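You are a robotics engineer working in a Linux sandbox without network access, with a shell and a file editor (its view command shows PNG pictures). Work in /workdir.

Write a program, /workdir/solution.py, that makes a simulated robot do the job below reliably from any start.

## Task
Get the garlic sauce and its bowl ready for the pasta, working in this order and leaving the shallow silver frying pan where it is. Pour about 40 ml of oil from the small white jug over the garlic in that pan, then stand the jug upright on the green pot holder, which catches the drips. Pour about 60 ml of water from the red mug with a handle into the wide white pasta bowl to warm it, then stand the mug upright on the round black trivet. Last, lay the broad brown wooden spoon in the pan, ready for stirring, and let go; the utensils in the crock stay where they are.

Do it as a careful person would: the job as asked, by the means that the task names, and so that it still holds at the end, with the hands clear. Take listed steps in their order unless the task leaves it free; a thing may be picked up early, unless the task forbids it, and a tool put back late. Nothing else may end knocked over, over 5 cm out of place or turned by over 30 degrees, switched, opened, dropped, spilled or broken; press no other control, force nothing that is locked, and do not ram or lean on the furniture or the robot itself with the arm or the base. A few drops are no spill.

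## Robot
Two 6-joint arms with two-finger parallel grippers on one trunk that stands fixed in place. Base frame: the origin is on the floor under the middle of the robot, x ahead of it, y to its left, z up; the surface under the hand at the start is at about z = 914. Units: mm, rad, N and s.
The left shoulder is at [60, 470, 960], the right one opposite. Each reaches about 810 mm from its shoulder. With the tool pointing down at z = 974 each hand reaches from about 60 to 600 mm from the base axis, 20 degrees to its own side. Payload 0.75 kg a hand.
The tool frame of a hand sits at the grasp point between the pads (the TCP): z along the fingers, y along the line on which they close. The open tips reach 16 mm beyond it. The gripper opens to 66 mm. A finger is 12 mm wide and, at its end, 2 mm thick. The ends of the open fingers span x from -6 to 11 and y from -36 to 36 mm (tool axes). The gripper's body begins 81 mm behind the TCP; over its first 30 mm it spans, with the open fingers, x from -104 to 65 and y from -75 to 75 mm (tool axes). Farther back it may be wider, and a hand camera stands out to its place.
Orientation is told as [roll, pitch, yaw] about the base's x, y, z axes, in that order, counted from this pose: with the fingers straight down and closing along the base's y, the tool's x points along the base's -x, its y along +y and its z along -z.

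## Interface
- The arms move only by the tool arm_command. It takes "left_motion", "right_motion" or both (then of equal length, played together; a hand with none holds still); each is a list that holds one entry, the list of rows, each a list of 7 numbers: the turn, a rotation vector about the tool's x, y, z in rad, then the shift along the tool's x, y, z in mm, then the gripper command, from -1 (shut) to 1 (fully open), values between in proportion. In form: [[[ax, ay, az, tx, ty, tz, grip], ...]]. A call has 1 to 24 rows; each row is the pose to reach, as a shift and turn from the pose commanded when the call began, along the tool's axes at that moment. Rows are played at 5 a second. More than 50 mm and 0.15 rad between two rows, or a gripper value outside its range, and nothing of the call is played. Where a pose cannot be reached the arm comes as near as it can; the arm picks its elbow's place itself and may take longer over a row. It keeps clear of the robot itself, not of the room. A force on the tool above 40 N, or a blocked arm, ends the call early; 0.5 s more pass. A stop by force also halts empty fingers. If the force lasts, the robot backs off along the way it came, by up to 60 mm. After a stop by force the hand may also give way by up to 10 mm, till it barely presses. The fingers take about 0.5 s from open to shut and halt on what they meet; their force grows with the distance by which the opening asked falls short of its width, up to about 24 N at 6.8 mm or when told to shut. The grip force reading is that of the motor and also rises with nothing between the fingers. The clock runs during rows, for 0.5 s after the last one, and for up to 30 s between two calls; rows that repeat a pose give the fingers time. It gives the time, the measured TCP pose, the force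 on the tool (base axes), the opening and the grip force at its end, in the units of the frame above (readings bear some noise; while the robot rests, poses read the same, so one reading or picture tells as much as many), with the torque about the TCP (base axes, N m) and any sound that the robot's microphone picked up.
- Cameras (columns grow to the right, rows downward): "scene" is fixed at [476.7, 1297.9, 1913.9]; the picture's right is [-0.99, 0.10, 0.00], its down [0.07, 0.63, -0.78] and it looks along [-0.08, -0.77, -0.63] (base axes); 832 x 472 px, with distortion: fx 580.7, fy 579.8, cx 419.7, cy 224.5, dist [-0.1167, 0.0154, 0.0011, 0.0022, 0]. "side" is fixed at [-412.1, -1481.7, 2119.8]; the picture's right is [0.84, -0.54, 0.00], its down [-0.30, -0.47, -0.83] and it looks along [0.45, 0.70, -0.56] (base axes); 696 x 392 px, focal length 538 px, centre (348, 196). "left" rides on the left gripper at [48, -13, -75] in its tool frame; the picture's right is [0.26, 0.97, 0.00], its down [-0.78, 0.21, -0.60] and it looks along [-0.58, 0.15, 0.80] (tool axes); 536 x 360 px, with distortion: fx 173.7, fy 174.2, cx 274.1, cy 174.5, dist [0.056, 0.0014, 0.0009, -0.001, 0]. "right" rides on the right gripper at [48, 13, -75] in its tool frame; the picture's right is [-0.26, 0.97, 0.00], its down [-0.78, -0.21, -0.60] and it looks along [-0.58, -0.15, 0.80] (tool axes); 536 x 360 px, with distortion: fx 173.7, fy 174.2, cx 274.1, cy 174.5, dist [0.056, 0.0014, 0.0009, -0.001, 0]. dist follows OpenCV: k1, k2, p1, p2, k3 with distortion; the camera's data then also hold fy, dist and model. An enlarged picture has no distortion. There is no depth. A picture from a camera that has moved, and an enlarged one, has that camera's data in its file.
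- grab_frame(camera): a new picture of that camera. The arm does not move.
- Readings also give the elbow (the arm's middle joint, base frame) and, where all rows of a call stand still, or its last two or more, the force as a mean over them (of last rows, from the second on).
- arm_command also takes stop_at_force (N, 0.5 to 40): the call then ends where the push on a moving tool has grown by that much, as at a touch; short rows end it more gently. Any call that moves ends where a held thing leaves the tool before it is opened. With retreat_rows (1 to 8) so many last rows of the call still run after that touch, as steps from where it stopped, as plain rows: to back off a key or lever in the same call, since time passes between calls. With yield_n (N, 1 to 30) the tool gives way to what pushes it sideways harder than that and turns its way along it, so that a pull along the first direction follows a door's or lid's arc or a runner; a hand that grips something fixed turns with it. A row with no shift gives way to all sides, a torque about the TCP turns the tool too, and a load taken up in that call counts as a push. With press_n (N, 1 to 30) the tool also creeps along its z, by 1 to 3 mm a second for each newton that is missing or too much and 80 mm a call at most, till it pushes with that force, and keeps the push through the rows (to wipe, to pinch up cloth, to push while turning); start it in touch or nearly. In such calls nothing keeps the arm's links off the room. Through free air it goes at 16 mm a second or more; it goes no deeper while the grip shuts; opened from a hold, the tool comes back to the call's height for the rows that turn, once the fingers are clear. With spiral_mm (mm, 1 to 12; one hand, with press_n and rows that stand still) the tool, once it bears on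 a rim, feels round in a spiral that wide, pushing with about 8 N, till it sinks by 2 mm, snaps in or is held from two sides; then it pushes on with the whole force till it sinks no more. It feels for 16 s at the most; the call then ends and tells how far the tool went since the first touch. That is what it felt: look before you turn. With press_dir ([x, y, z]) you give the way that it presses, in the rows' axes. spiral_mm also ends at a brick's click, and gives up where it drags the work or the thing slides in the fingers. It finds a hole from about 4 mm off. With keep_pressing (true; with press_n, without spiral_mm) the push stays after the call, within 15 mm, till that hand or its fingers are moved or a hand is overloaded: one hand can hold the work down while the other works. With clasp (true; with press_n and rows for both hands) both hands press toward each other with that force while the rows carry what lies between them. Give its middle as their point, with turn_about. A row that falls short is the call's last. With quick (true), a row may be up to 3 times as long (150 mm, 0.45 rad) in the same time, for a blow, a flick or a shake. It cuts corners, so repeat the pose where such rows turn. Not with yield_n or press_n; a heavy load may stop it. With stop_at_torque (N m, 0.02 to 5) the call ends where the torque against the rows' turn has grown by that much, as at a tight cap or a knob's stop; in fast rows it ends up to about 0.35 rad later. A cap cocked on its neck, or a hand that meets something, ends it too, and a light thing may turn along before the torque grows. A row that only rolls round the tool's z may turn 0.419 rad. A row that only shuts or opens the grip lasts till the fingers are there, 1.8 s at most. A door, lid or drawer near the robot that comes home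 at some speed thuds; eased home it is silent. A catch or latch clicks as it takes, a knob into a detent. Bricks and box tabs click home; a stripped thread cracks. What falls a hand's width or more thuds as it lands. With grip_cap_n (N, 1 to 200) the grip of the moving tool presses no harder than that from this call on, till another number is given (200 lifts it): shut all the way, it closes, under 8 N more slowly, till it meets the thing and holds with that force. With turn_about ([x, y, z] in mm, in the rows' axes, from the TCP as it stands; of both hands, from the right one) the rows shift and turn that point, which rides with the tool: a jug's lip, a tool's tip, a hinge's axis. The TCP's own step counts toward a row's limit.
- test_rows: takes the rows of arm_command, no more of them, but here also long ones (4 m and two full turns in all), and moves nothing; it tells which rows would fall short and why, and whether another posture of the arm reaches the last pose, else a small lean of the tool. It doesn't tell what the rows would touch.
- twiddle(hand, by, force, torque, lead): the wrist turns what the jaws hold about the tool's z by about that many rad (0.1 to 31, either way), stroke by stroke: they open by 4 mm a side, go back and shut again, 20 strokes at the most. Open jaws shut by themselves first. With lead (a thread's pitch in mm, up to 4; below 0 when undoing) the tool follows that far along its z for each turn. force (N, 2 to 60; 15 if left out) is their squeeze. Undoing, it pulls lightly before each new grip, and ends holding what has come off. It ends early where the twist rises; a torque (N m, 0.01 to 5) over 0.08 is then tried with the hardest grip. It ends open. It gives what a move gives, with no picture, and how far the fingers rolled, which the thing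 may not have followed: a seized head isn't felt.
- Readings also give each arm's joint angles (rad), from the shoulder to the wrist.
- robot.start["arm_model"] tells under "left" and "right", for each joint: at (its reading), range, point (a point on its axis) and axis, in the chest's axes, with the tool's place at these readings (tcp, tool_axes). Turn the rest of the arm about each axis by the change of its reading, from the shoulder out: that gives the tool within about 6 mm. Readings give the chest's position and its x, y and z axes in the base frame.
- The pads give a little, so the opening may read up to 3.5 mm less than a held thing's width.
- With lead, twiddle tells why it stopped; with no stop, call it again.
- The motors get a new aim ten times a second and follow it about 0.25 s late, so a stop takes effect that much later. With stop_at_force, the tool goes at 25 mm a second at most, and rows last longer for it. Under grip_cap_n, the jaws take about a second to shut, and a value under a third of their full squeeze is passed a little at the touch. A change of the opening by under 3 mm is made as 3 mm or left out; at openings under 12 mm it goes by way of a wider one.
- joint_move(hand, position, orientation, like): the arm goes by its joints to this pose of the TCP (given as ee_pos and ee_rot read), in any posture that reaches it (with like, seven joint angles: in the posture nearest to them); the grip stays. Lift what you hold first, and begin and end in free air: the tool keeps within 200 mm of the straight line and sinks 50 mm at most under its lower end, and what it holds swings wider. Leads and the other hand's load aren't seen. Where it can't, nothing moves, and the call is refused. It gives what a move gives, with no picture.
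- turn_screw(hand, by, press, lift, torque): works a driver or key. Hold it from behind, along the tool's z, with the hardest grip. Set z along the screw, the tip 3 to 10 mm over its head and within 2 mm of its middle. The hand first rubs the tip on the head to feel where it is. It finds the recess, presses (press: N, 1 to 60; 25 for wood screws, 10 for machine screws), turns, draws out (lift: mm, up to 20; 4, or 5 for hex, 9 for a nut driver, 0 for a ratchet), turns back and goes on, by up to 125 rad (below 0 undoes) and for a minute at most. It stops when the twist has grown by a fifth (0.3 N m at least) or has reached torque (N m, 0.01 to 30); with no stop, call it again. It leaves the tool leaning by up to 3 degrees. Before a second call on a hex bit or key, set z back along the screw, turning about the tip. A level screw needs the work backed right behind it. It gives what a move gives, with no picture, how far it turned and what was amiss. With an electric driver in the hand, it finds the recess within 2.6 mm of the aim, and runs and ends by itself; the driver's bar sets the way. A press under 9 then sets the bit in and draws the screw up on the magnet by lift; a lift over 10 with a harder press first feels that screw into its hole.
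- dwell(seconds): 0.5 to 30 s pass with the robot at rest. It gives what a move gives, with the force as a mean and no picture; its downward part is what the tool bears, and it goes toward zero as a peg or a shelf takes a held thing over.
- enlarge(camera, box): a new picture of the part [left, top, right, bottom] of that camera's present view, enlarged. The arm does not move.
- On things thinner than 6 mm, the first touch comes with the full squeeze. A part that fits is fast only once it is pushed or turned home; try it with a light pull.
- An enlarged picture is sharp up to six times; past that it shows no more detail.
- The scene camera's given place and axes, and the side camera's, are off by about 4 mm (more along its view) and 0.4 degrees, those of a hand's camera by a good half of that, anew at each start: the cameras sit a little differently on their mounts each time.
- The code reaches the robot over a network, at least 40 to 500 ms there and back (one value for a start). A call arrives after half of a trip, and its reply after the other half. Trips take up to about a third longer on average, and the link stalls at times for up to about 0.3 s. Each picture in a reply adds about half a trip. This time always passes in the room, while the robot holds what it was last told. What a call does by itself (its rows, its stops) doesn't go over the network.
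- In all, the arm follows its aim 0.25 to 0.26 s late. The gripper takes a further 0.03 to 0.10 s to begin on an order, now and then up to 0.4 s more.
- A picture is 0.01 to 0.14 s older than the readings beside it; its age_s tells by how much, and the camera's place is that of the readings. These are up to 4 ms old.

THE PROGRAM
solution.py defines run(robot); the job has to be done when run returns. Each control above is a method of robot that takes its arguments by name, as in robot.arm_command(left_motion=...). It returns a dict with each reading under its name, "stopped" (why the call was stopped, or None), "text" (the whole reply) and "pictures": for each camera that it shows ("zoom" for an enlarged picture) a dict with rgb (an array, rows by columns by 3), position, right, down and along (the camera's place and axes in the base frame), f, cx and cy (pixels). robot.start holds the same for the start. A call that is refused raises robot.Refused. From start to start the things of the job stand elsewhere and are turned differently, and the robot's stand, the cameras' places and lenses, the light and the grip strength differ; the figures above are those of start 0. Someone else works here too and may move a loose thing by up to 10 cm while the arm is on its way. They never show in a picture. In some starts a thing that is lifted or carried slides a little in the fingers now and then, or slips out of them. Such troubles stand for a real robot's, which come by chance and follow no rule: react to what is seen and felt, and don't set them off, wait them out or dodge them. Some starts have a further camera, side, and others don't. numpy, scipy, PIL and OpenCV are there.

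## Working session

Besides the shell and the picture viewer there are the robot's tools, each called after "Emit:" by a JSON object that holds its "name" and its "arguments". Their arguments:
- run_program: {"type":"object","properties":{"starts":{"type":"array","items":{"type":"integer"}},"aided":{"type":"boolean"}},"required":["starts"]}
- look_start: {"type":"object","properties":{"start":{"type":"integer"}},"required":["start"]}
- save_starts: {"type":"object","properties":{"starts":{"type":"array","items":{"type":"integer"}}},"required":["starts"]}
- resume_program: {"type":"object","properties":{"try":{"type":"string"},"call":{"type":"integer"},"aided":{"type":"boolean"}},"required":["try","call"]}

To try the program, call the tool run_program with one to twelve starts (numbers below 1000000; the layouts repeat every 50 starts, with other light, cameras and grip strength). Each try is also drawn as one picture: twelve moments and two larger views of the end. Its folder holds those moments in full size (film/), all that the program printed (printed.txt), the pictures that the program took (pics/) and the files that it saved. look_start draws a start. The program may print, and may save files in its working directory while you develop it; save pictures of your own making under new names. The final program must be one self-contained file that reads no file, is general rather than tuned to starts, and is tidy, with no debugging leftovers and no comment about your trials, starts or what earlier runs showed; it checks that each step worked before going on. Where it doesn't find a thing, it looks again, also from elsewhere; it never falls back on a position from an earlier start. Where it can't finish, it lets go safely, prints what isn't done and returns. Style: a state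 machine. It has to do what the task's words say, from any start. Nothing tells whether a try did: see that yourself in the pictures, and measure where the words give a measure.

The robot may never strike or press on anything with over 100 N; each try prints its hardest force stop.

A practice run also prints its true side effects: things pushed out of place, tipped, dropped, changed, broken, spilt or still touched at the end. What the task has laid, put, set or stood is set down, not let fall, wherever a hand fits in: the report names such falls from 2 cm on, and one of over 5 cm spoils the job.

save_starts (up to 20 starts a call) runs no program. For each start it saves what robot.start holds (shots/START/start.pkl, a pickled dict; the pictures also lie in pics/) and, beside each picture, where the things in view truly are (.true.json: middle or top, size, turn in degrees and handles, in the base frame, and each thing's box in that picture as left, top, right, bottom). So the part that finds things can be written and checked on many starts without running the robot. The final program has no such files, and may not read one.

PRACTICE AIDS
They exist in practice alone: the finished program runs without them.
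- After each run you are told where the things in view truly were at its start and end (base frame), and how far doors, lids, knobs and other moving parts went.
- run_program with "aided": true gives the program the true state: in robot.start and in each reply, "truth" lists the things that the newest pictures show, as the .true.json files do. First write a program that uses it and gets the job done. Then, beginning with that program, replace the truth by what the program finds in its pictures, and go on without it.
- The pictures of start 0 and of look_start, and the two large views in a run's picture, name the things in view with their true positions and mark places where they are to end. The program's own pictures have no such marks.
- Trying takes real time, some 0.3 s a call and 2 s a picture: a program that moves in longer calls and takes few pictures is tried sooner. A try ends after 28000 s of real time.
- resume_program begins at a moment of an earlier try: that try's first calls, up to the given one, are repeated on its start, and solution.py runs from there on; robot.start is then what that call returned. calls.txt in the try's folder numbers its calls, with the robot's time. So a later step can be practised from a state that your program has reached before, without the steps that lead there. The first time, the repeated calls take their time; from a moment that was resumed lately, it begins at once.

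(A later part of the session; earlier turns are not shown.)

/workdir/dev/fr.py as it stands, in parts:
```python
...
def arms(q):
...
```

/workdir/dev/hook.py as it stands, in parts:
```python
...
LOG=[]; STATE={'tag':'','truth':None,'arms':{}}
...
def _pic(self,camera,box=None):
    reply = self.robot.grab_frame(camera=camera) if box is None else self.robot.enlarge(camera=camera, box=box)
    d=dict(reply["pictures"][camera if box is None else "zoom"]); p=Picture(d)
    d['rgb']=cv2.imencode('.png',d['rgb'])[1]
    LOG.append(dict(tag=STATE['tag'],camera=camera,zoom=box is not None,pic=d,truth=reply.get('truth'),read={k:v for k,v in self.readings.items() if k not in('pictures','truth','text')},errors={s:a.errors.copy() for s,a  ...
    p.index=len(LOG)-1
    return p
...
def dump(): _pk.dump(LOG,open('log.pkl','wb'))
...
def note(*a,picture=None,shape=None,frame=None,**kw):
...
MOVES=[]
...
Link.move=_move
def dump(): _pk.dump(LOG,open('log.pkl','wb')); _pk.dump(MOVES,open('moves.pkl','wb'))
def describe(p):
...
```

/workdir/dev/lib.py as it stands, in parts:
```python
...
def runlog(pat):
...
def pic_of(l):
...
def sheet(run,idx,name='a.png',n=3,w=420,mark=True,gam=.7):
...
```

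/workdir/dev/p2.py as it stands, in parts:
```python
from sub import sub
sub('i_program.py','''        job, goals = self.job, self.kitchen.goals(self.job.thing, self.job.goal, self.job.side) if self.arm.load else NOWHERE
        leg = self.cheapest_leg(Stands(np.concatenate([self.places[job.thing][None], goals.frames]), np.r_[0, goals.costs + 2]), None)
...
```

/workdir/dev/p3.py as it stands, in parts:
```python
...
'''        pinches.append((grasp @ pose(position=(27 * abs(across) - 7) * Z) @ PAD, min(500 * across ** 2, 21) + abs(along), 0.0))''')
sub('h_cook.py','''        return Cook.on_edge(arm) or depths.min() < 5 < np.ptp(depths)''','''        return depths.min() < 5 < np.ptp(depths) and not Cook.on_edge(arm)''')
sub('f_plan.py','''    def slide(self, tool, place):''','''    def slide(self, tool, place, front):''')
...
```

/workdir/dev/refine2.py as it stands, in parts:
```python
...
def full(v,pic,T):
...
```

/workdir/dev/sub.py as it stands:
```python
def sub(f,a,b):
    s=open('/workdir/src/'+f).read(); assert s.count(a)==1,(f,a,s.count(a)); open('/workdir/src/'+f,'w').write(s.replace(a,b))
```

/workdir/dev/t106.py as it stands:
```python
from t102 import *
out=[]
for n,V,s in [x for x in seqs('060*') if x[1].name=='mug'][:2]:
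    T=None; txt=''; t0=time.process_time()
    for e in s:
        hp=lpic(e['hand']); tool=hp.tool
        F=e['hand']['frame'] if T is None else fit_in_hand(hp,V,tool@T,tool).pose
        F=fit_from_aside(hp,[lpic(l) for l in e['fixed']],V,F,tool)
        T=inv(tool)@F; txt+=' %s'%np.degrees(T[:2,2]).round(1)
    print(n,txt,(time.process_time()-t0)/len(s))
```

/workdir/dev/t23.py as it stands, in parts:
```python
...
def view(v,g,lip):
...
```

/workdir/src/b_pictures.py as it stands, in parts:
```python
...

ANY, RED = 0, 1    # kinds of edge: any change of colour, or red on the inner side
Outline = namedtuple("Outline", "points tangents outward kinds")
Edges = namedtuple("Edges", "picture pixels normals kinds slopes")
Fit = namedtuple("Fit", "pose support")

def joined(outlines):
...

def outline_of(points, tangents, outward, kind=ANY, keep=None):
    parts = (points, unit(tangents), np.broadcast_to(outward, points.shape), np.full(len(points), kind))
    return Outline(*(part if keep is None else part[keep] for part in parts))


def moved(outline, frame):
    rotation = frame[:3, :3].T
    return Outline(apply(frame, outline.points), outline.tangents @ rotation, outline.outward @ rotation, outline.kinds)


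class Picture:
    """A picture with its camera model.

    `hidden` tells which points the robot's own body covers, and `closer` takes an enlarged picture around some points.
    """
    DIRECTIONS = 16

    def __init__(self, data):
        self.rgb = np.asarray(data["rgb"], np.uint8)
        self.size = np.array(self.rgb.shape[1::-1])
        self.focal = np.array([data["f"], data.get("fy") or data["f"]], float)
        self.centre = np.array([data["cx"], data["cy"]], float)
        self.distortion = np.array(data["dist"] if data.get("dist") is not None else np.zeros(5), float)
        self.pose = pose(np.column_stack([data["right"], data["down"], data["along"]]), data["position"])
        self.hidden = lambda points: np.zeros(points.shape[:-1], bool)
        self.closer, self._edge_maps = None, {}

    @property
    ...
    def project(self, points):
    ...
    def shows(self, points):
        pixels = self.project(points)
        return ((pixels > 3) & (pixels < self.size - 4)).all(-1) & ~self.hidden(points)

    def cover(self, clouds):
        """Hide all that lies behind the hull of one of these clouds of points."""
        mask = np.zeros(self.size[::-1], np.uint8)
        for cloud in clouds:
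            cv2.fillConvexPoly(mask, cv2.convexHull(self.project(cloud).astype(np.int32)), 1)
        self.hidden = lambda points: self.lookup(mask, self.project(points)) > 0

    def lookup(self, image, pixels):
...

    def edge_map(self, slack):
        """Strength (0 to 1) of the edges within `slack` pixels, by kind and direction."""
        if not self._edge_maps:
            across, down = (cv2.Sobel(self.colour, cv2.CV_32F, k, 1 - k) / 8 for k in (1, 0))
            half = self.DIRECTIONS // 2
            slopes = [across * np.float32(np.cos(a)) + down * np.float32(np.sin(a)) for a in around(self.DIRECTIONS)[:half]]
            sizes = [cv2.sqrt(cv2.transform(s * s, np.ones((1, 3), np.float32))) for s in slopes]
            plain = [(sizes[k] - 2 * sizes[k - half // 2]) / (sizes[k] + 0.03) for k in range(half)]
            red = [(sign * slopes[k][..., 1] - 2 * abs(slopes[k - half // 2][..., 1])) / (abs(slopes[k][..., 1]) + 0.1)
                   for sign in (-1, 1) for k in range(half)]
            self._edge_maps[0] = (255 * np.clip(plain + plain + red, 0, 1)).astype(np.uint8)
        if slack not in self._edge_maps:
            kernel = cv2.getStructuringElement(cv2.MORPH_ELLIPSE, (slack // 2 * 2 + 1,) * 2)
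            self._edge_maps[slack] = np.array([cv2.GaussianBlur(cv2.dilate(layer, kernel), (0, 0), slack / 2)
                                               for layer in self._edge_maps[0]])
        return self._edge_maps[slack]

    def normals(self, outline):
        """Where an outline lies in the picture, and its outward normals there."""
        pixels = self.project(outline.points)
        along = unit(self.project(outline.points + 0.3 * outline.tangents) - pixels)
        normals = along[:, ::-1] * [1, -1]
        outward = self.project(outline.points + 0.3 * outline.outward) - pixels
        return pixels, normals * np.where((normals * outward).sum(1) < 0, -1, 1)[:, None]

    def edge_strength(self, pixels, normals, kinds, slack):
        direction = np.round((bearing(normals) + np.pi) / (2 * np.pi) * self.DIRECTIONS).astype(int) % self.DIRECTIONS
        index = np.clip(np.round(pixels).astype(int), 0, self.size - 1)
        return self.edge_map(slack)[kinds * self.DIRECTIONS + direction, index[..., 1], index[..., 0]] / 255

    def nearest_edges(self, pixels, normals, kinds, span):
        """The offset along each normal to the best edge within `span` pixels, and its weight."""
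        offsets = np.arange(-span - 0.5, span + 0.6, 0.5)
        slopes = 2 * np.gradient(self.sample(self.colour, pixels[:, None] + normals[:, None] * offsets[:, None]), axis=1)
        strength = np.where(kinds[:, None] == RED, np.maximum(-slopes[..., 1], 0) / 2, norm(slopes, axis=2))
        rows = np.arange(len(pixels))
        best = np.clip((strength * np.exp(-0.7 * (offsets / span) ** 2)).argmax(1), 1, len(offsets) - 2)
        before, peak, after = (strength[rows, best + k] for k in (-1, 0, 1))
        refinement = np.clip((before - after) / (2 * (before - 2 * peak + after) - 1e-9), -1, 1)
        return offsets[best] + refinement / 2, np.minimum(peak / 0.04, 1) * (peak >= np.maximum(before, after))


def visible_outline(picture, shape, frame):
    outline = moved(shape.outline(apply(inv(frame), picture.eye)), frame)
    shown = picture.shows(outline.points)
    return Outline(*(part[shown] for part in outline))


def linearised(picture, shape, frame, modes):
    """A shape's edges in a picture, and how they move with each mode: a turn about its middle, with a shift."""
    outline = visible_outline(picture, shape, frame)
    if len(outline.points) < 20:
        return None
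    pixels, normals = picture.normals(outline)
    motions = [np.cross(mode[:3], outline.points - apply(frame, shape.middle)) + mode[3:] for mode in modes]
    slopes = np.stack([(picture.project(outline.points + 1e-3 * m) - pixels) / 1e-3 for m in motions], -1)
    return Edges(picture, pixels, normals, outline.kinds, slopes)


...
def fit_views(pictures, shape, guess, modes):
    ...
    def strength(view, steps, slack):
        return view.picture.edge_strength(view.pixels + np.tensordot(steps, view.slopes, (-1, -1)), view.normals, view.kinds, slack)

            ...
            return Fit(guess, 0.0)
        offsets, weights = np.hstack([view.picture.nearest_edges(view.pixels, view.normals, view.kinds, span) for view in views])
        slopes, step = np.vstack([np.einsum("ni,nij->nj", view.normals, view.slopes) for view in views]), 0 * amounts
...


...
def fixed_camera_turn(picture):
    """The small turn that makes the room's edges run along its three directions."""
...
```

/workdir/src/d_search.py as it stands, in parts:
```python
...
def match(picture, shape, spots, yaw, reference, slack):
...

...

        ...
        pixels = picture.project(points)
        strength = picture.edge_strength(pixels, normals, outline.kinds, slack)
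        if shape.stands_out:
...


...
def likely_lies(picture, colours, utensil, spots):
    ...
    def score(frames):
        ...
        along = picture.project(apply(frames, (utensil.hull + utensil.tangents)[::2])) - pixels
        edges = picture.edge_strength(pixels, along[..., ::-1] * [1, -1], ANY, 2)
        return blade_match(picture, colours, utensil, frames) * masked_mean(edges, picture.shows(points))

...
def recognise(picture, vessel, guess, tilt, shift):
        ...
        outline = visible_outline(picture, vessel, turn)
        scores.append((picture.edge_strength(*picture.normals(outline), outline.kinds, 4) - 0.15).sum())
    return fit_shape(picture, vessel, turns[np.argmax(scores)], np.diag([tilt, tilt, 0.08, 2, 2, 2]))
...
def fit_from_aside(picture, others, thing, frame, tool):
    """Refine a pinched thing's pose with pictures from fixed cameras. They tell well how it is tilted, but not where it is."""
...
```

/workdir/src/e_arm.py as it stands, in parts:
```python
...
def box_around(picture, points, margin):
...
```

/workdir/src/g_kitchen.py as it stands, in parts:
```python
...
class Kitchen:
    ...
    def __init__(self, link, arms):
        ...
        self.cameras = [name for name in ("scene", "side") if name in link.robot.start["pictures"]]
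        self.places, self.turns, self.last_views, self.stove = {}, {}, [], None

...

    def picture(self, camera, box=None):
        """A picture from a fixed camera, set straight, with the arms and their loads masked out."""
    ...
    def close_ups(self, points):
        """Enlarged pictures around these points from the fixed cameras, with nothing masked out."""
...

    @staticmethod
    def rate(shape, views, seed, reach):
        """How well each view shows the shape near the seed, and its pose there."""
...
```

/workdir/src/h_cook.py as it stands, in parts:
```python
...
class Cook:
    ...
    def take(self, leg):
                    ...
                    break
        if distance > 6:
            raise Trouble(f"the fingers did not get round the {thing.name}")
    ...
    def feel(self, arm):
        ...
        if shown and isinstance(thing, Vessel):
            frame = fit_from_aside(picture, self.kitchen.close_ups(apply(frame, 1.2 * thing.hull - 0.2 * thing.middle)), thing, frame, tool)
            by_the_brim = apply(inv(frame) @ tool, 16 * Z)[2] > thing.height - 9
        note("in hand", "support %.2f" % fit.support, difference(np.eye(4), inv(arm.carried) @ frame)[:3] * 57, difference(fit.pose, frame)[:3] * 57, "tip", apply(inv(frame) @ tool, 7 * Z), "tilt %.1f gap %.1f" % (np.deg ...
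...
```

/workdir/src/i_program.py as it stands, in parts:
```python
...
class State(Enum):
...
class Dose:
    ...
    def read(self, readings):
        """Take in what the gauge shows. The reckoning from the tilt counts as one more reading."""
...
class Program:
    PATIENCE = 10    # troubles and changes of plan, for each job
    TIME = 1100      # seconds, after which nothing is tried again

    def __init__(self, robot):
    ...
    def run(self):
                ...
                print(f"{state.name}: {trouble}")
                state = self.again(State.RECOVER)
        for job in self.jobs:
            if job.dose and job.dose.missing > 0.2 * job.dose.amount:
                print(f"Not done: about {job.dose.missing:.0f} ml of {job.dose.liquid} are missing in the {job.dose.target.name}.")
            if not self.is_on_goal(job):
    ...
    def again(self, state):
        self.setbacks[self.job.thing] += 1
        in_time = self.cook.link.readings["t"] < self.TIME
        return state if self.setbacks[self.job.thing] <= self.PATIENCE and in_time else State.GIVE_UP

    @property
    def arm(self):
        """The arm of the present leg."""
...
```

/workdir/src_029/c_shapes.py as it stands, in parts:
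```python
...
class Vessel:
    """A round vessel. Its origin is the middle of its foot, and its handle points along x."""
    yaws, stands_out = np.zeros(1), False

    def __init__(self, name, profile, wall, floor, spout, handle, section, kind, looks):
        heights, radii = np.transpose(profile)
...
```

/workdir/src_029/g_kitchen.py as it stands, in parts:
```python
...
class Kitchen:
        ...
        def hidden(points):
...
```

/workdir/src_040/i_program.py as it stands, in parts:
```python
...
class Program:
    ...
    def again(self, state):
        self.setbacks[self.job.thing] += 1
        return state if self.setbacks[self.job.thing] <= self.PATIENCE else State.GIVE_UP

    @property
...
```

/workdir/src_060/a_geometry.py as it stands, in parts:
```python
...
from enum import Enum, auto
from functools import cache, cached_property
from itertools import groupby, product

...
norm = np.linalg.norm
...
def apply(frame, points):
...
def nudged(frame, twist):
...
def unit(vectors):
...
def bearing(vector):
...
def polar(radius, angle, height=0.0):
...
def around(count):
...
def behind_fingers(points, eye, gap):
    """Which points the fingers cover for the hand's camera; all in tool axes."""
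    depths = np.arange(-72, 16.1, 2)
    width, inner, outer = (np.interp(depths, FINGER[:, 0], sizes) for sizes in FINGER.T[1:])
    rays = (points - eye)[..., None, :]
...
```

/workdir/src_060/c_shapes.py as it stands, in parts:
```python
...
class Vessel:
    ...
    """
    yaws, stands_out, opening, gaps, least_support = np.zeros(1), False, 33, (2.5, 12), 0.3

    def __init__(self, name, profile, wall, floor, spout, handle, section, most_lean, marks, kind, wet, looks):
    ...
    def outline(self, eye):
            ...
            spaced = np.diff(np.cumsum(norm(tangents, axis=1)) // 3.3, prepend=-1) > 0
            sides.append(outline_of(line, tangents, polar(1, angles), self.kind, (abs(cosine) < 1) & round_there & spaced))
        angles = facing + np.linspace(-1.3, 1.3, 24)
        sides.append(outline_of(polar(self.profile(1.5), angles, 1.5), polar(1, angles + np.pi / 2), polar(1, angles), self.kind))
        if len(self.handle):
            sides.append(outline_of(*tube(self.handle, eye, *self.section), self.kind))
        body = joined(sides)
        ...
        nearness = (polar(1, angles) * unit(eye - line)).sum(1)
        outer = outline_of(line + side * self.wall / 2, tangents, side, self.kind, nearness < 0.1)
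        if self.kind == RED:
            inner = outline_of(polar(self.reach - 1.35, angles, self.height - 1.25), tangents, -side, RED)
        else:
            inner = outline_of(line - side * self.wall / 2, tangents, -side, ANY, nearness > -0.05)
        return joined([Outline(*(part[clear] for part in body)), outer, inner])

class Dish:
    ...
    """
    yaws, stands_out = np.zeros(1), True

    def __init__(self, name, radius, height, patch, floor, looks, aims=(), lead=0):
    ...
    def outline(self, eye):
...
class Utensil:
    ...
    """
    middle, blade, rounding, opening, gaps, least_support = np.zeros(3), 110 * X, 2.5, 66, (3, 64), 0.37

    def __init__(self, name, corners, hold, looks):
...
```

```bash
cd /workdir/runs/061_start152; awk '$1>=225' notes.txt | grep -v " plan .* inf" | cut -c1-150 | sed 's/  */ /g' | head -70
```

```text
225 223 lower 5 [-0.8 -1.15 -0.51] [2.2, 2.9, 8.9] 
226 224 in hand support 0.56 [-1.14 1.23 0.04] [-1.99 -0.09 0.12] tip [-5.45 35.49 88.41] tilt 2.4 gap 6.8 #244
228 225 look mug support 0.62 shift [ 0.45 -0.25 9.95 0.04 -0.15 0.08] #247
228 225 STATE SURVEY mug 
232 226 moved? pan 0.456 [0.2 0.26] [ 0.9 -0.07] 
232 226 moved? bowl 1.033 [0.42 0.62] [ 0.18 -1.38] 
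232 227 moved? trivet 0.673 [0.36 0.32] [-2.68 0.91] 
232 229 moved? pot holder 0.429 [0.23 0.2 ] [ 0.49 -3.12] 
232 229 moved? mug 0.573 [0.24 0.33] [-0.46 -6.46] 
232 229 moved? jug 0.811 [0.38 0.44] [ 1.1 -9.56] 
232 229 STATE PLAN mug 
232 229 plan 1 0 10.508 left az 72 lean 0.90 sight 9.0 place [727. 285. 932.] 
232 230 plan 0.5 0 9.833 left az 72 lean 0.90 sight 9.0 place [727. 285. 932.] 
232 230 plan 0 0 8.918 left az 72 lean 0.90 sight 9.0 place [744. 281. 932.] 
232 230 STATE APPROACH mug 
234 231 look mug support 0.50 shift [-0.2 -0.07 -9.09 -0.31 -1.39 1.01] #250
234 231 STATE PLAN mug 
234 231 plan 1 0 9.867 left az 87 lean 0.90 sight 9.0 place [727. 285. 932.] 
234 232 plan 0.5 0 9.492 left az 87 lean 0.90 sight 9.0 place [727. 285. 932.] 
234 232 STATE APPROACH mug 
235 232 look mug support 0.50 shift [ 0.04 -0.04 -0.13 -0.49 0.46 0.6 ] #251
235 233 STATE TAKE mug 
237 233 look mug support 0.60 shift [-0.03 0.04 -0. 0.34 1.01 -0.14] #252
237 233 miss [ 0.04 0.43 -0.17 0.18 1.38 -1.35] [-3.2, 11.9, 0.1] 
238 233 look mug support 0.59 shift [ 0.08 0.08 0. -0.1 0.42 -1.08] #253
238 234 miss [-0.2 -0.18 -0.4 -0.65 1.44 -0.24] [0.0, 10.9, 2.2] 
239 234 gap 10.2 
239 235 in hand support 0.56 [-2.27 1.15 2.74] [-1.22 -1.2 -1.48] tip [-6.16 33.23 86.69] tilt 2.5 gap 10.2 #254
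240 236 in hand support 0.54 [ 4.05 5.46 -9.96] [-2.39 2.67 1.25] tip [-6.13 34.91 88.07] tilt 6.6 gap 7.8 #257
240 236 STATE PLAN mug 
240 236 plan 0 0 3.559 left az 92 lean 0.79 sight 9.0 place [727. 285. 932.] 
240 236 STATE CARRY mug 
244 238 in hand support 0.52 [ 2.77 6.23 -6.36] [-3.76 -2.04 1.12] tip [-7.02 35.86 89.29] tilt 6.7 gap 6.8 #260
244 238 moved? trivet 0.445 [0.21 0.23 0. ] [-3.07 -1.71] 
244 238 STATE PLACE mug 
249 238 lower -7 [ 0.1 -1.78 0.02] [9.4, -4.5, 0.4] 
250 238 lower -4 [ 0.07 -1.55 -0.07] [27.8, -8.8, 10.8] 
251 238 lower -1 [-0.29 -1.46 -0.13] [-5.5, 0.3, -2.9] 
252 238 lower 2 [-0.22 -1.34 -0.13] [21.6, -8.1, 11.1] 
253 238 lower 5 [ 0.16 -1.2 -0.16] [23.2, -7.6, 13.9] 
254 239 in hand support 0.49 [-2.55 0.66 -1.12] [ 0.18 -1.8 0.5 ] tip [-6.81 35.78 88.87] tilt 2.4 gap 6.2 #266
256 240 look mug support 0.54 shift [ -0.52 1.03 -15.7 -1.05 0.67 1.3 ] #269
256 240 STATE SURVEY mug 
258 241 moved? pan 0.458 [0.2 0.26] [ 0.9 -0.05] 
258 241 moved? bowl 1.034 [0.42 0.62] [ 0.17 -1.37] 
258 241 moved? trivet 0.313 [0.2 0.12] [-4.13 -2.47] 
258 243 moved? pot holder 0.43 [0.23 0.2 ] [-0.9 -3.09] 
258 243 moved? mug 0.564 [0.29 0.28] [ 5.68 -7.46] 
258 244 moved? jug 0.812 [0.39 0.44] [ 1.11 -9.57] 
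261 245 lie 0.362 
261 245 lie 0.344 
261 245 lie 0.28 
261 245 lie 0.274 
261 246 examine spoon [ 734.24 -553.85 939. ] 0.546 0.945 [ 736.91 -549.85 936.9 ] [-0.4 0.03 0.92] #273
261 248 examine spoon [ 708.87 -534.43 958.69] 0.412 0.942 [ 708.09 -535.72 961. ] [-0.23 0.39 0.89] #274
261 249 examine spoon [ 854.93 -477.44 958.69] 0.177 0.706 [ 857.17 -478.35 957.91] [ 0.26 0.32 -0.91] #275
261 250 examine spoon [ 670.45 -501.61 958.69] 0.275 0.759 [ 678.01 -489.13 950.55] [ 0.05 -0.46 -0.89] #276
262 251 across spoon support 0.58 shift [ 0.96 1.56 -0.29 -2.53 0.04 -0.73] [-0.37 0.02 0.93] #277
262 251 STATE PLAN spoon 
262 254 plan 0.5 0 23.973 right axis [-0.1 -0.32 -0.94] cam 112 place [ 660.37 -216.77 975.37] yaw 120 
262 256 plan 0 0 23.276 right axis [-0.03 -0.32 -0.95] cam 106 place [ 660.37 -216.77 975.37] yaw 120 
262 259 plan -0.5 0 22.601 right axis [-0.03 -0.32 -0.95] cam 106 place [ 660.37 -216.77 975.37] yaw 120 
262 259 STATE APPROACH spoon 
263 259 look spoon support 0.62 shift [ 0.07 -0.44 1.61 0.18 -2.86 1.67] #278
263 259 STATE TAKE spoon 
266 259 look spoon support 0.53 shift [ 0.35 -0.62 0.04 -0.2 -1.14 1.13] #279
266 259 miss [-0.82 0.57 0.8 -2.78 1.26 -3.06] [-5.8, -1.7, -4.9] 
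270 259 look spoon support 0.53 shift [-0.6 0.48 0.09 1.28 -1.42 -0.62] #280
270 259 miss [ 1.04 -0.77 -0.59 -1.44 -2.53 5.41] [31.0, 0.5, 2.0] 
274 259 look spoon support 0.53 shift [-0.04 -0.13 -0.08 0.01 -0.08 0.44] #281
```

```bash
cd /workdir/runs/061_start152; python3 - <<'EOF'
import collections
rows=[l.split() for l in open('calls.txt')]
t=0; D=collections.Counter(); N=collections.Counter()
for r in rows:
    try: tt=float(r[1])
    except: continue
    D[r[3]]+=tt-t; N[r[3]]+=1; t=tt
print({k:(N[k],round(D[k])) for k in D})
EOF
sed -n 150,185p calls.txt | tr '\n' ';'
```

```text
{'joint_move': (77, 288), 'grab_frame': (113, 60), 'enlarge': (176, 154), 'arm_command': (219, 607), 'dwell': (3, 15)}
150 308.0 s grab_frame;151 308.9 s enlarge;152 309.5 s enlarge;153 311.1 s enlarge;154 313.4 s arm_command;155 313.8 s grab_frame;156 320.9 s enlarge;157 323.4 s enlarge;158 324.8 s enlarge;159 330.5 s arm_command;160 330.9 s grab_frame;161 332.9 s enlarge;162 333.5 s enlarge;163 342.3 s arm_command;164 347.6 s arm_command;165 348.1 s grab_frame;166 348.9 s enlarge;167 349.5 s enlarge;168 350.7 s grab_frame;169 351.3 s grab_frame;170 351.9 s grab_frame;171 357.2 s arm_command;172 358.5 s arm_command;173 359.8 s arm_command;174 361.1 s arm_command;175 362.4 s arm_command;176 363.8 s arm_command;177 365.1 s arm_command;178 365.5 s grab_frame;179 366.3 s enlarge;180 366.9 s enlarge;181 369.8 s arm_command;182 372.8 s arm_command;183 373.1 s enlarge;184 376.0 s joint_move;185 377.9 s joint_move;
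```

```bash
cd /workdir/runs; for d in */; do t=$(tail -1 $d/calls.txt 2>/dev/null | cut -d' ' -f2); echo "$t $d $(tail -1 $d/calls.txt 2>/dev/null| cut -d' ' -f1) $(ls $d | grep -c log.pkl)"; done | sort -n | tail -8; for d in 060_start138 ; do tail -3 $d/calls.txt; tail -5 $d/printed.txt | cut -c1-250;  tail -3 $d/notes.txt | cut -c1-200; done; awk '$1>=274' 061_start152/notes.txt | cut -c1-150
```

```text
797.3 044_start2/ 323 1
873.8 046_start30/ 436 1
897.5 057_start102/ 469 1
985.8 052_start2/ 448 1
995.9 052_start30/ 474 1
1010.1 048_start2/ 506 1
1123.8 061_start152/ 588 1
1404.4 042_start16/ 1067 0
74 131.0 s enlarge
75 131.8 s enlarge
76 132.8 s enlarge
CARRY: the left arm stopped in row 15 (left hand): the held thing left the tool; the commanded pose is now the measured one
 27   40 examine jug [632.75  44.34 914.  ] 0.128 [618.39  57.24 912.49] 85.63 
 30   44 examine jug [752.66 106.4  914.  ] 0.299 [703.05  95.37 911.28] 174.634 
 30   45 examine jug [751.1  650.16 914.  ] 0.085 [749.84 641.06 914.59] 130.605 
274  259 look spoon support 0.53 shift [-0.04 -0.13 -0.08  0.01 -0.08  0.44] #281
274  259 miss [ 0.42 -0.36  0.17  0.41 -2.04  1.61] [8.6, 0.8, 4.1] 
278  260 look spoon support 0.48 shift [-0.18  0.78  1.49  0.12 -0.16  0.06] #282
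278  260 miss [ 0.86  1.01 -1.35  1.75 -4.28 14.18] [-28.7, -0.2, 1.9] 
281  260 look spoon support 0.48 shift [-0.18  0.68  0.77 -3.25 -1.13 -0.8 ] #283
281  260 miss [ 0.81  0.08 -0.73 -2.44 -3.38  9.91] [-20.3, 2.2, 1.6] 
285  260 look spoon support 0.48 shift [-0.37  1.05  1.13 -2.16 -0.12 -0.35] #284
285  260 miss [ 1.1   0.08 -1.55 -2.18 -3.55  7.78] [-27.4, 3.5, 1.3] 
289  260 look spoon support 0.47 shift [-0.26  1.39  2.34 -2.53  0.27 -0.12] #285
289  260 miss [ 1.52  0.8  -2.07 -2.24 -5.    7.7 ] [7.9, 3.1, 11.0] 
289  260 STATE RECOVER spoon 
290  260 STATE SURVEY spoon 
294  261 moved? pan 0.456 [0.2  0.26] [ 0.9  -0.04] 
294  261 moved? bowl 1.031 [0.41 0.62] [ 0.18 -1.38] 
294  261 moved? trivet 0.308 [0.19 0.12] [-4.18 -2.51] 
294  263 moved? pot holder 0.431 [0.23 0.2 ] [ 0.49 -3.11] 
294  263 moved? mug 0.553 [0.29 0.27] [ 5.71 -7.46] 
294  264 moved? jug 0.803 [0.39 0.43] [ 1.14 -9.6 ] 
294  264 STATE PLAN spoon 
294  265 plan 1 0 24.046 right axis [-0.03 -0.32 -0.95] cam 19 place [ 660.37 -216.77  975.37] yaw 120 
294  267 plan 0.5 0 23.371 right axis [-0.03 -0.32 -0.95] cam 19 place [ 660.37 -216.77  975.37] yaw 120 
294  269 plan 0 0 22.696 right axis [-0.03 -0.32 -0.95] cam 19 place [ 660.37 -216.77  975.37] yaw 120 
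294  272 plan -0.5 0 22.021 right axis [-0.03 -0.32 -0.95] cam 19 place [ 660.37 -216.77  975.37] yaw 120 
294  272 STATE APPROACH spoon 
296  272 look spoon support 0.62 shift [-0.07  4.56 -1.35 -0.31  3.56 -0.98] #288
296  272 STATE GIVE_UP spoon 
```

```bash
cd /workdir/dev; export OMP_NUM_THREADS=1; python3 -c "
from lib import *
sheet('061_start152',[279,281,282,283,285,288],n=3,w=500)"; cd ../runs; for d in 057_start102 052_start2 048_start2 058*; do echo == $d; awk '/STATE PLAN spoon/{f=1} f' $d/notes.txt | grep -e "plan .* right" -e miss -e gap\  -e depths -e slide| grep -v "in hand"| cut -c1-110 | sed 's/  */ /g' | awk '/plan/{p=$0; next} /miss/{if(p){print p; p=""}; m=$0; next} {if(m){print m; m=""}; print}'; done
```

```text
== 057_start102
228 240 plan -0.5 0 22.816 right axis [-0.03 -0.32 -0.95] cam 108 place [ 663.8 -217. 975.37] yaw 120 
251 241 miss [ 0.29 -0.32 -0.95 -2.71 -1.4 7.97] [-30.2, 1.9, -1.1] 
252 241 gap 7.6 
252 241 depths [ 0. -0.] 
== 052_start2
222 181 plan -0.5 0 20.125 right axis [-0.17 -0.31 -0.94] cam 116 place [ 657.83 -215.11 975.37] yaw 120 
244 183 miss [-0.2 -0.4 -0.26 -2. -0.54 8.49] [1.7, 1.3, 9.2] 
245 183 gap 5.0 
== 048_start2
150 97 plan -0.5 0 20.434 right axis [-0.17 -0.31 -0.94] cam 115 place [ 657.6 -215.13 975.37] yaw 120 
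176 98 miss [ 0.29 -0.3 -0.18 -0.67 0.27 5.82] [-12.1, 2.0, 1.1] 
177 98 gap 7.6 
== 058_start127
 20 20 plan 1 0 1.986 right axis [-0.22 0.02 -0.97] cam 119 place [473.21 -30.87 970.1 ] yaw -90 
 36 21 miss [-0.36 0.01 -0.31 0.71 1.77 0.24] [2.3, 1.6, 5.6] 
 37 21 gap 54.2 
 37 21 depths [9. 9.06] 
== 058_start128
 20 20 plan 1 0 3.719 right axis [-0.22 0.02 -0.97] cam 37 place [ 509.52 -164.11 982.07] yaw 120 
 32 21 miss [-1.85 -0.06 -0.12 -0.84 -2.02 0.06] [21.3, 3.8, 0.1] 
 33 21 gap 55.0 
 33 21 depths [9.95 7.25] 
== 058_start129
 20 19 plan 1 0 1.681 right axis [-0.29 0.02 -0.96] cam 126 place [509.52 -42.56 975.48] yaw -120 
 30 20 miss [-0.12 -0.08 -0.27 -0.34 0.12 -1.79] [-19.0, -4.4, -3.9] 
 31 20 gap 54.3 
 31 20 depths [10.05 10.06] 
== 058_start131
 20 23 plan 0.5 0 4.212 right axis [-0.3 -0.04 -0.95] cam 125 place [424.48 26.25 970.1 ] yaw -90 
 36 24 miss [ 0.43 0.1 -0.1 -0.07 1.59 3.46] [16.5, 5.3, -1.7] 
 37 24 gap 52.8 
 37 24 depths [5.24 9.46] 
```

View /workdir/viz/a.png

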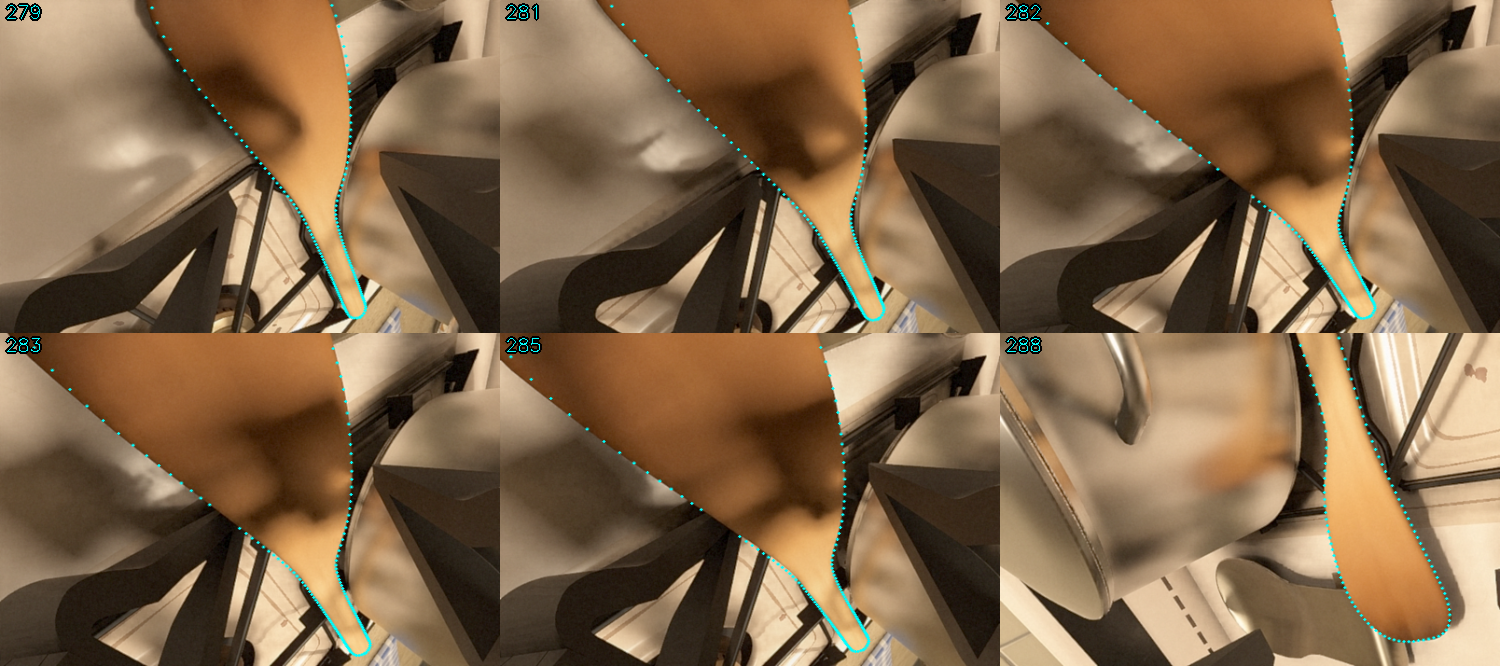

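```bash
cd /workdir/dev; cat > /tmp/ed3.py <<'EOF'
import sys; sys.path.insert(0,'/workdir/dev')
from sub import sub
B='b_pictures.py'
sub(B,'''ANY, RED = 0, 1    # kinds of edge: any change of colour, or red on the inner side
Outline = namedtuple("Outline", "points tangents outward kinds")
Edges = namedtuple("Edges", "picture pixels normals kinds slopes")
''','''ANY, RED = 0, 1    # kinds of edge: any change of colour, or red on the inner side
Outline = namedtuple("Outline", "points tangents outward")
Edges = namedtuple("Edges", "picture pixels normals slopes")
''')
sub(B,'''def outline_of(points, tangents, outward, kind=ANY, keep=None):
    parts = (points, unit(tangents), np.broadcast_to(outward, points.shape), np.full(len(points), kind))
    return Outline(*(part if keep is None else part[keep] for part in parts))
''','''def outline_of(points, tangents, outward, keep=slice(None)):
    return Outline(*(part[keep] for part in (points, unit(tangents), np.broadcast_to(outward, points.shape))))
''')
sub(B,', outline.outward @ rotation, outline.kinds)',', outline.outward @ rotation)')
sub(B,'''    `hidden` tells which points the robot's own body covers, and `closer` takes an enlarged picture around some points.
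''','''    `mask` and `hidden` tell which pixels and points the robot itself covers. `closer` takes an enlarged picture around some points.
''')
sub(B,'''        self.hidden = lambda points: np.zeros(points.shape[:-1], bool)
        self.closer, self._edge_maps = None, {}
''','''        self.mask, self.hidden, self.closer, self._edge_maps = np.zeros(self.rgb.shape[:2], np.uint8), None, None, {}
''')
sub(B,'''        return ((pixels > 3) & (pixels < self.size - 4)).all(-1) & ~self.hidden(points)
''','''        shown = ((pixels > 3) & (pixels < self.size - 4)).all(-1) & (self.lookup(self.mask, pixels) == 0)
        return shown & ~self.hidden(points) if self.hidden else shown
''')
sub(B,'''        mask = np.zeros(self.size[::-1], np.uint8)
        for cloud in clouds:
            cv2.fillConvexPoly(mask, cv2.convexHull(self.project(cloud).astype(np.int32)), 1)
        self.hidden = lambda points: self.lookup(mask, self.project(points)) > 0
''','''        self.mask, self.hidden = 0 * self.mask, None
        for cloud in clouds:
            cv2.fillConvexPoly(self.mask, cv2.convexHull(self.project(cloud).astype(np.int32)), 1)
''')
s=open('/workdir/src/'+B).read()
a=s.index('    def edge_map('); b=s.index('    def normals(')
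new='''    def edge_layers(self, kind):
        """Strength (0 to 1) of the edges, for one direction after the other."""
        colour = self.colour if kind == ANY else self.colour[..., 1].copy()
        across, down = (cv2.Sobel(colour, cv2.CV_32F, k, 1 - k) / 8 for k in (1, 0))
        slopes = (across * np.float32(np.cos(a)) + down * np.float32(np.sin(a)) for a in around(self.DIRECTIONS))
        if kind == RED:
            slopes = list(slopes)
            return ((-slope - 2 * abs(slopes[k - self.DIRECTIONS // 4])) / (abs(slope) + 0.1) for k, slope in enumerate(slopes))
        sizes = [cv2.sqrt(cv2.transform(s * s, np.ones((1, 3), np.float32))) for s in islice(slopes, self.DIRECTIONS // 2)]
        return ((size - 2 * sizes[k - self.DIRECTIONS // 4]) / (size + 0.03) for k, size in enumerate(sizes))

    def edge_map(self, kind, slack):
        """Strength (0 to 255) of the edges within `slack` pixels, by direction."""
        if (kind, slack) not in self._edge_maps:
            if slack:
                kernel = cv2.getStructuringElement(cv2.MORPH_ELLIPSE, (slack // 2 * 2 + 1,) * 2)
                layers = [cv2.GaussianBlur(cv2.dilate(layer, kernel), (0, 0), slack / 2) for layer in self.edge_map(kind, 0)]
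            else:
                layers = [(255 * np.clip(layer, 0, 1)).astype(np.uint8) for layer in self.edge_layers(kind)]
            self._edge_maps[kind, slack] = np.array(layers)
        return self._edge_maps[kind, slack]

'''
open('/workdir/src/'+B,'w').write(s[:a]+new+s[b:])
sub(B,'''    def edge_strength(self, pixels, normals, kinds, slack):
        direction = np.round((bearing(normals) + np.pi) / (2 * np.pi) * self.DIRECTIONS).astype(int) % self.DIRECTIONS
        index = np.clip(np.round(pixels).astype(int), 0, self.size - 1)
        return self.edge_map(slack)[kinds * self.DIRECTIONS + direction, index[..., 1], index[..., 0]] / 255
''','''    def edge_strength(self, pixels, normals, kind, slack):
        layers, direction = self.edge_map(kind, slack), np.round((bearing(normals) + np.pi) / (2 * np.pi) * self.DIRECTIONS)
        index = np.clip(np.round(pixels).astype(int), 0, self.size - 1)
        return layers[direction.astype(int) % len(layers), index[..., 1], index[..., 0]] / 255
''')
sub(B,'def nearest_edges(self, pixels, normals, kinds, span):','def nearest_edges(self, pixels, normals, kind, span):')
sub(B,'strength = np.where(kinds[:, None] == RED, np.maximum(-slopes[..., 1], 0) / 2, norm(slopes, axis=2))','strength = np.maximum(-slopes[..., 1], 0) / 2 if kind == RED else norm(slopes, axis=2)')
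sub(B,'return Edges(picture, pixels, normals, outline.kinds, slopes)','return Edges(picture, pixels, normals, slopes)')
sub(B,'view.normals, view.kinds, slack)','view.normals, shape.kind, slack)')
sub(B,'view.normals, view.kinds, span)','view.normals, shape.kind, span)')
sub('a_geometry.py','from itertools import groupby, product','from itertools import groupby, islice, product')
sub('a_geometry.py','from functools import cache, cached_property','from functools import cache, cached_property, partial')
C='c_shapes.py'
sub(C,'polar(1, angles), self.kind, (abs','polar(1, angles), (abs')
sub(C,'polar(1, angles), self.kind))','polar(1, angles)))')
sub(C,'*self.section), self.kind))','*self.section)))')
sub(C,'tangents, side, self.kind, nearness','tangents, side, nearness')
sub(C,'tangents, -side, RED)','tangents, -side)')
sub(C,'tangents, -side, ANY, nearness','tangents, -side, nearness')
sub(C,'return joined([Outline(*(part[clear] for part in body)), outer, inner])','return joined([outline_of(*body, clear), outer, inner])')
sub(C,'    yaws, stands_out = np.zeros(1), True\n','    yaws, stands_out, kind = np.zeros(1), True, ANY\n')
sub(C,'    middle, blade, rounding, opening, gaps, least_support = np.zeros(3), 110 * X, 2.5, 66, (3, 64), 0.37\n','    middle, blade, rounding, kind = np.zeros(3), 110 * X, 2.5, ANY\n    opening, gaps, play, least_support = 66, (3, 64), 9, 0.37\n')
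sub(C,'    yaws, stands_out, opening, gaps, least_support = np.zeros(1), False, 33, (2.5, 12), 0.3\n','    yaws, stands_out = np.zeros(1), False\n    opening, gaps, play, least_support = 33, (2.5, 12), 6, 0.3\n')
sub(C,'''in tool axes."""
    middle = np.zeros(3)
''','''in tool axes."""
    middle, kind = np.zeros(3), ANY
''')
sub(B,'''    shown = picture.shows(outline.points)
    return Outline(*(part[shown] for part in outline))
''','''    return outline_of(*outline, picture.shows(outline.points))
''')
D='d_search.py'
sub(D,'normals, outline.kinds, slack)','normals, shape.kind, slack)')
sub(D,'outline.kinds, 4)','vessel.kind, 4)')
sub(D,'[1, -1], ANY, 2)','[1, -1], utensil.kind, 2)')
sub('h_cook.py','if distance > 6:','if distance > thing.play:')
G='g_kitchen.py'
s=open('/workdir/src/'+G).read()
a=s.index('    def picture('); b=s.index('    @staticmethod\n    def rate')
new='''    def picture(self, camera, points=None, masked=True):
        """A picture from a fixed camera, set straight, with the arms and their loads masked out; with points, an enlarged one."""
        picture = self.link.picture(camera, None if points is None else box_around(self.lenses[camera], points, 4))
        clouds = [cloud for arm in self.arms.values() for cloud in arm.clouds() if masked]
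        if camera not in self.lenses:
            picture.cover(clouds)
            picture.pose = nudged(picture.pose, np.r_[fixed_camera_turn(picture), 0, 0, 0])
            self.lenses[camera] = picture
        picture.pose, picture.closer = self.lenses[camera].pose, partial(self.picture, camera)
        picture.cover(clouds)
        return picture

    def views(self, points=None, masked=True):
        return [self.picture(camera, points, masked) for camera in self.cameras]

'''
open('/workdir/src/'+G,'w').write(s[:a]+new+s[b:])
sub(G,'self.places, self.turns, self.last_views, self.stove = {}, {}, [], None','self.places, self.lenses, self.stove = {}, {}, None')
sub('h_cook.py','''            frame = fit_from_aside(picture, self.kitchen.close_ups(apply(frame, 1.2 * thing.hull - 0.2 * thing.middle)), thing, frame, tool)
''','''            close_ups = self.kitchen.views(apply(frame, 1.2 * thing.hull - 0.2 * thing.middle), masked=False)
            frame = fit_from_aside(picture, close_ups, thing, frame, tool)
''')
I='i_program.py'
sub(I,'''    TIME = 1100      # seconds, after which nothing is tried again
''','''    TIME = 1300      # seconds, after which the work is broken off
''')
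sub(I,'''                state = self.again(State.RECOVER)
''','''                state = self.again(State.RECOVER)
            if self.cook.link.readings["t"] > self.TIME and state not in (State.PLACE, State.END):
                state = State.GIVE_UP
''')
sub(I,'''        in_time = self.cook.link.readings["t"] < self.TIME
        return state if self.setbacks[self.job.thing] <= self.PATIENCE and in_time else State.GIVE_UP
''','''        return state if self.setbacks[self.job.thing] <= self.PATIENCE else State.GIVE_UP
''')
sub('../dev/hook.py',"d['rgb']=cv2.imencode('.png',d['rgb'])[1]","d['rgb']=(cv2.imencode('.jpg',d['rgb'],[1,95]) if box and camera in ('scene','side') else cv2.imencode('.png',d['rgb']))[1]")
sub('../dev/hook.py',"def dump(): _pk.dump(LOG,open('log.pkl','wb')); _pk.dump(MOVES,open('moves.pkl','wb'))","def dump(): note('RSS',__import__('resource').getrusage(0).ru_maxrss//1024); _pk.dump(LOG,open('log.pkl','wb')); _pk.dump(MOVES,open('moves.pkl','wb'))")
EOF
python3 /tmp/ed3.py; export OMP_NUM_THREADS=1; /usr/bin/env time -v python3 t106.py 2>&1 | grep -e 060 -e Maxim || python3 t106.py; ./mk.sh none.py
python3 - <<'EOF'
from lib import *
L=runlog('061_start152')
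for w,z in (('scene',True),('side',True)):
    a=pic_of([l for l in L if l['camera']==w and not l['zoom']][0]); b=pic_of([l for l in L if l['camera']==w and l['zoom']][0]); print(abs(a.pose-b.pose).max(), b.centre, b.focal)
EOF
```

```text
060_start121  [24.1  0.4] [22.3 -0.4] [19.9 -0. ] [19.7  0.3] [16.7  2.4] [16.6  2.1] [18.4  2.3] [17.3  3.1] [16.5  3.2] [16.5  3. ] [14.8  6.1] [15.8  3.7] [16.7  3.2] [16.2  3.4] [14.5  3.3] [15.6  3.6] [16.2  2.4] [15.7  2.9] [17.2  3.6] 0.8972856874736842
060_start127  [30.9  3.2] [23.7 -3.5] [20.6 -3. ] [18.2 -0.7] [18.3 -0.4] [18.2 -0. ] [18.2 -0.3] [17.9  0.5] [17.9  0.7] [17.7  0.9] [17.5 -0. ] [17.8  0.1] [17.6 -0. ] [17.4  0.9] [17.2  0.9] [16.8  1. ] [16.9 -0.1] [17.4  0. ] [18.   0.7] 0.7907491569473684
0.0 [802.9 567.8] [3766. 3766.]
0.0 [610.5 455. ] [3540.6 3540.6]
```

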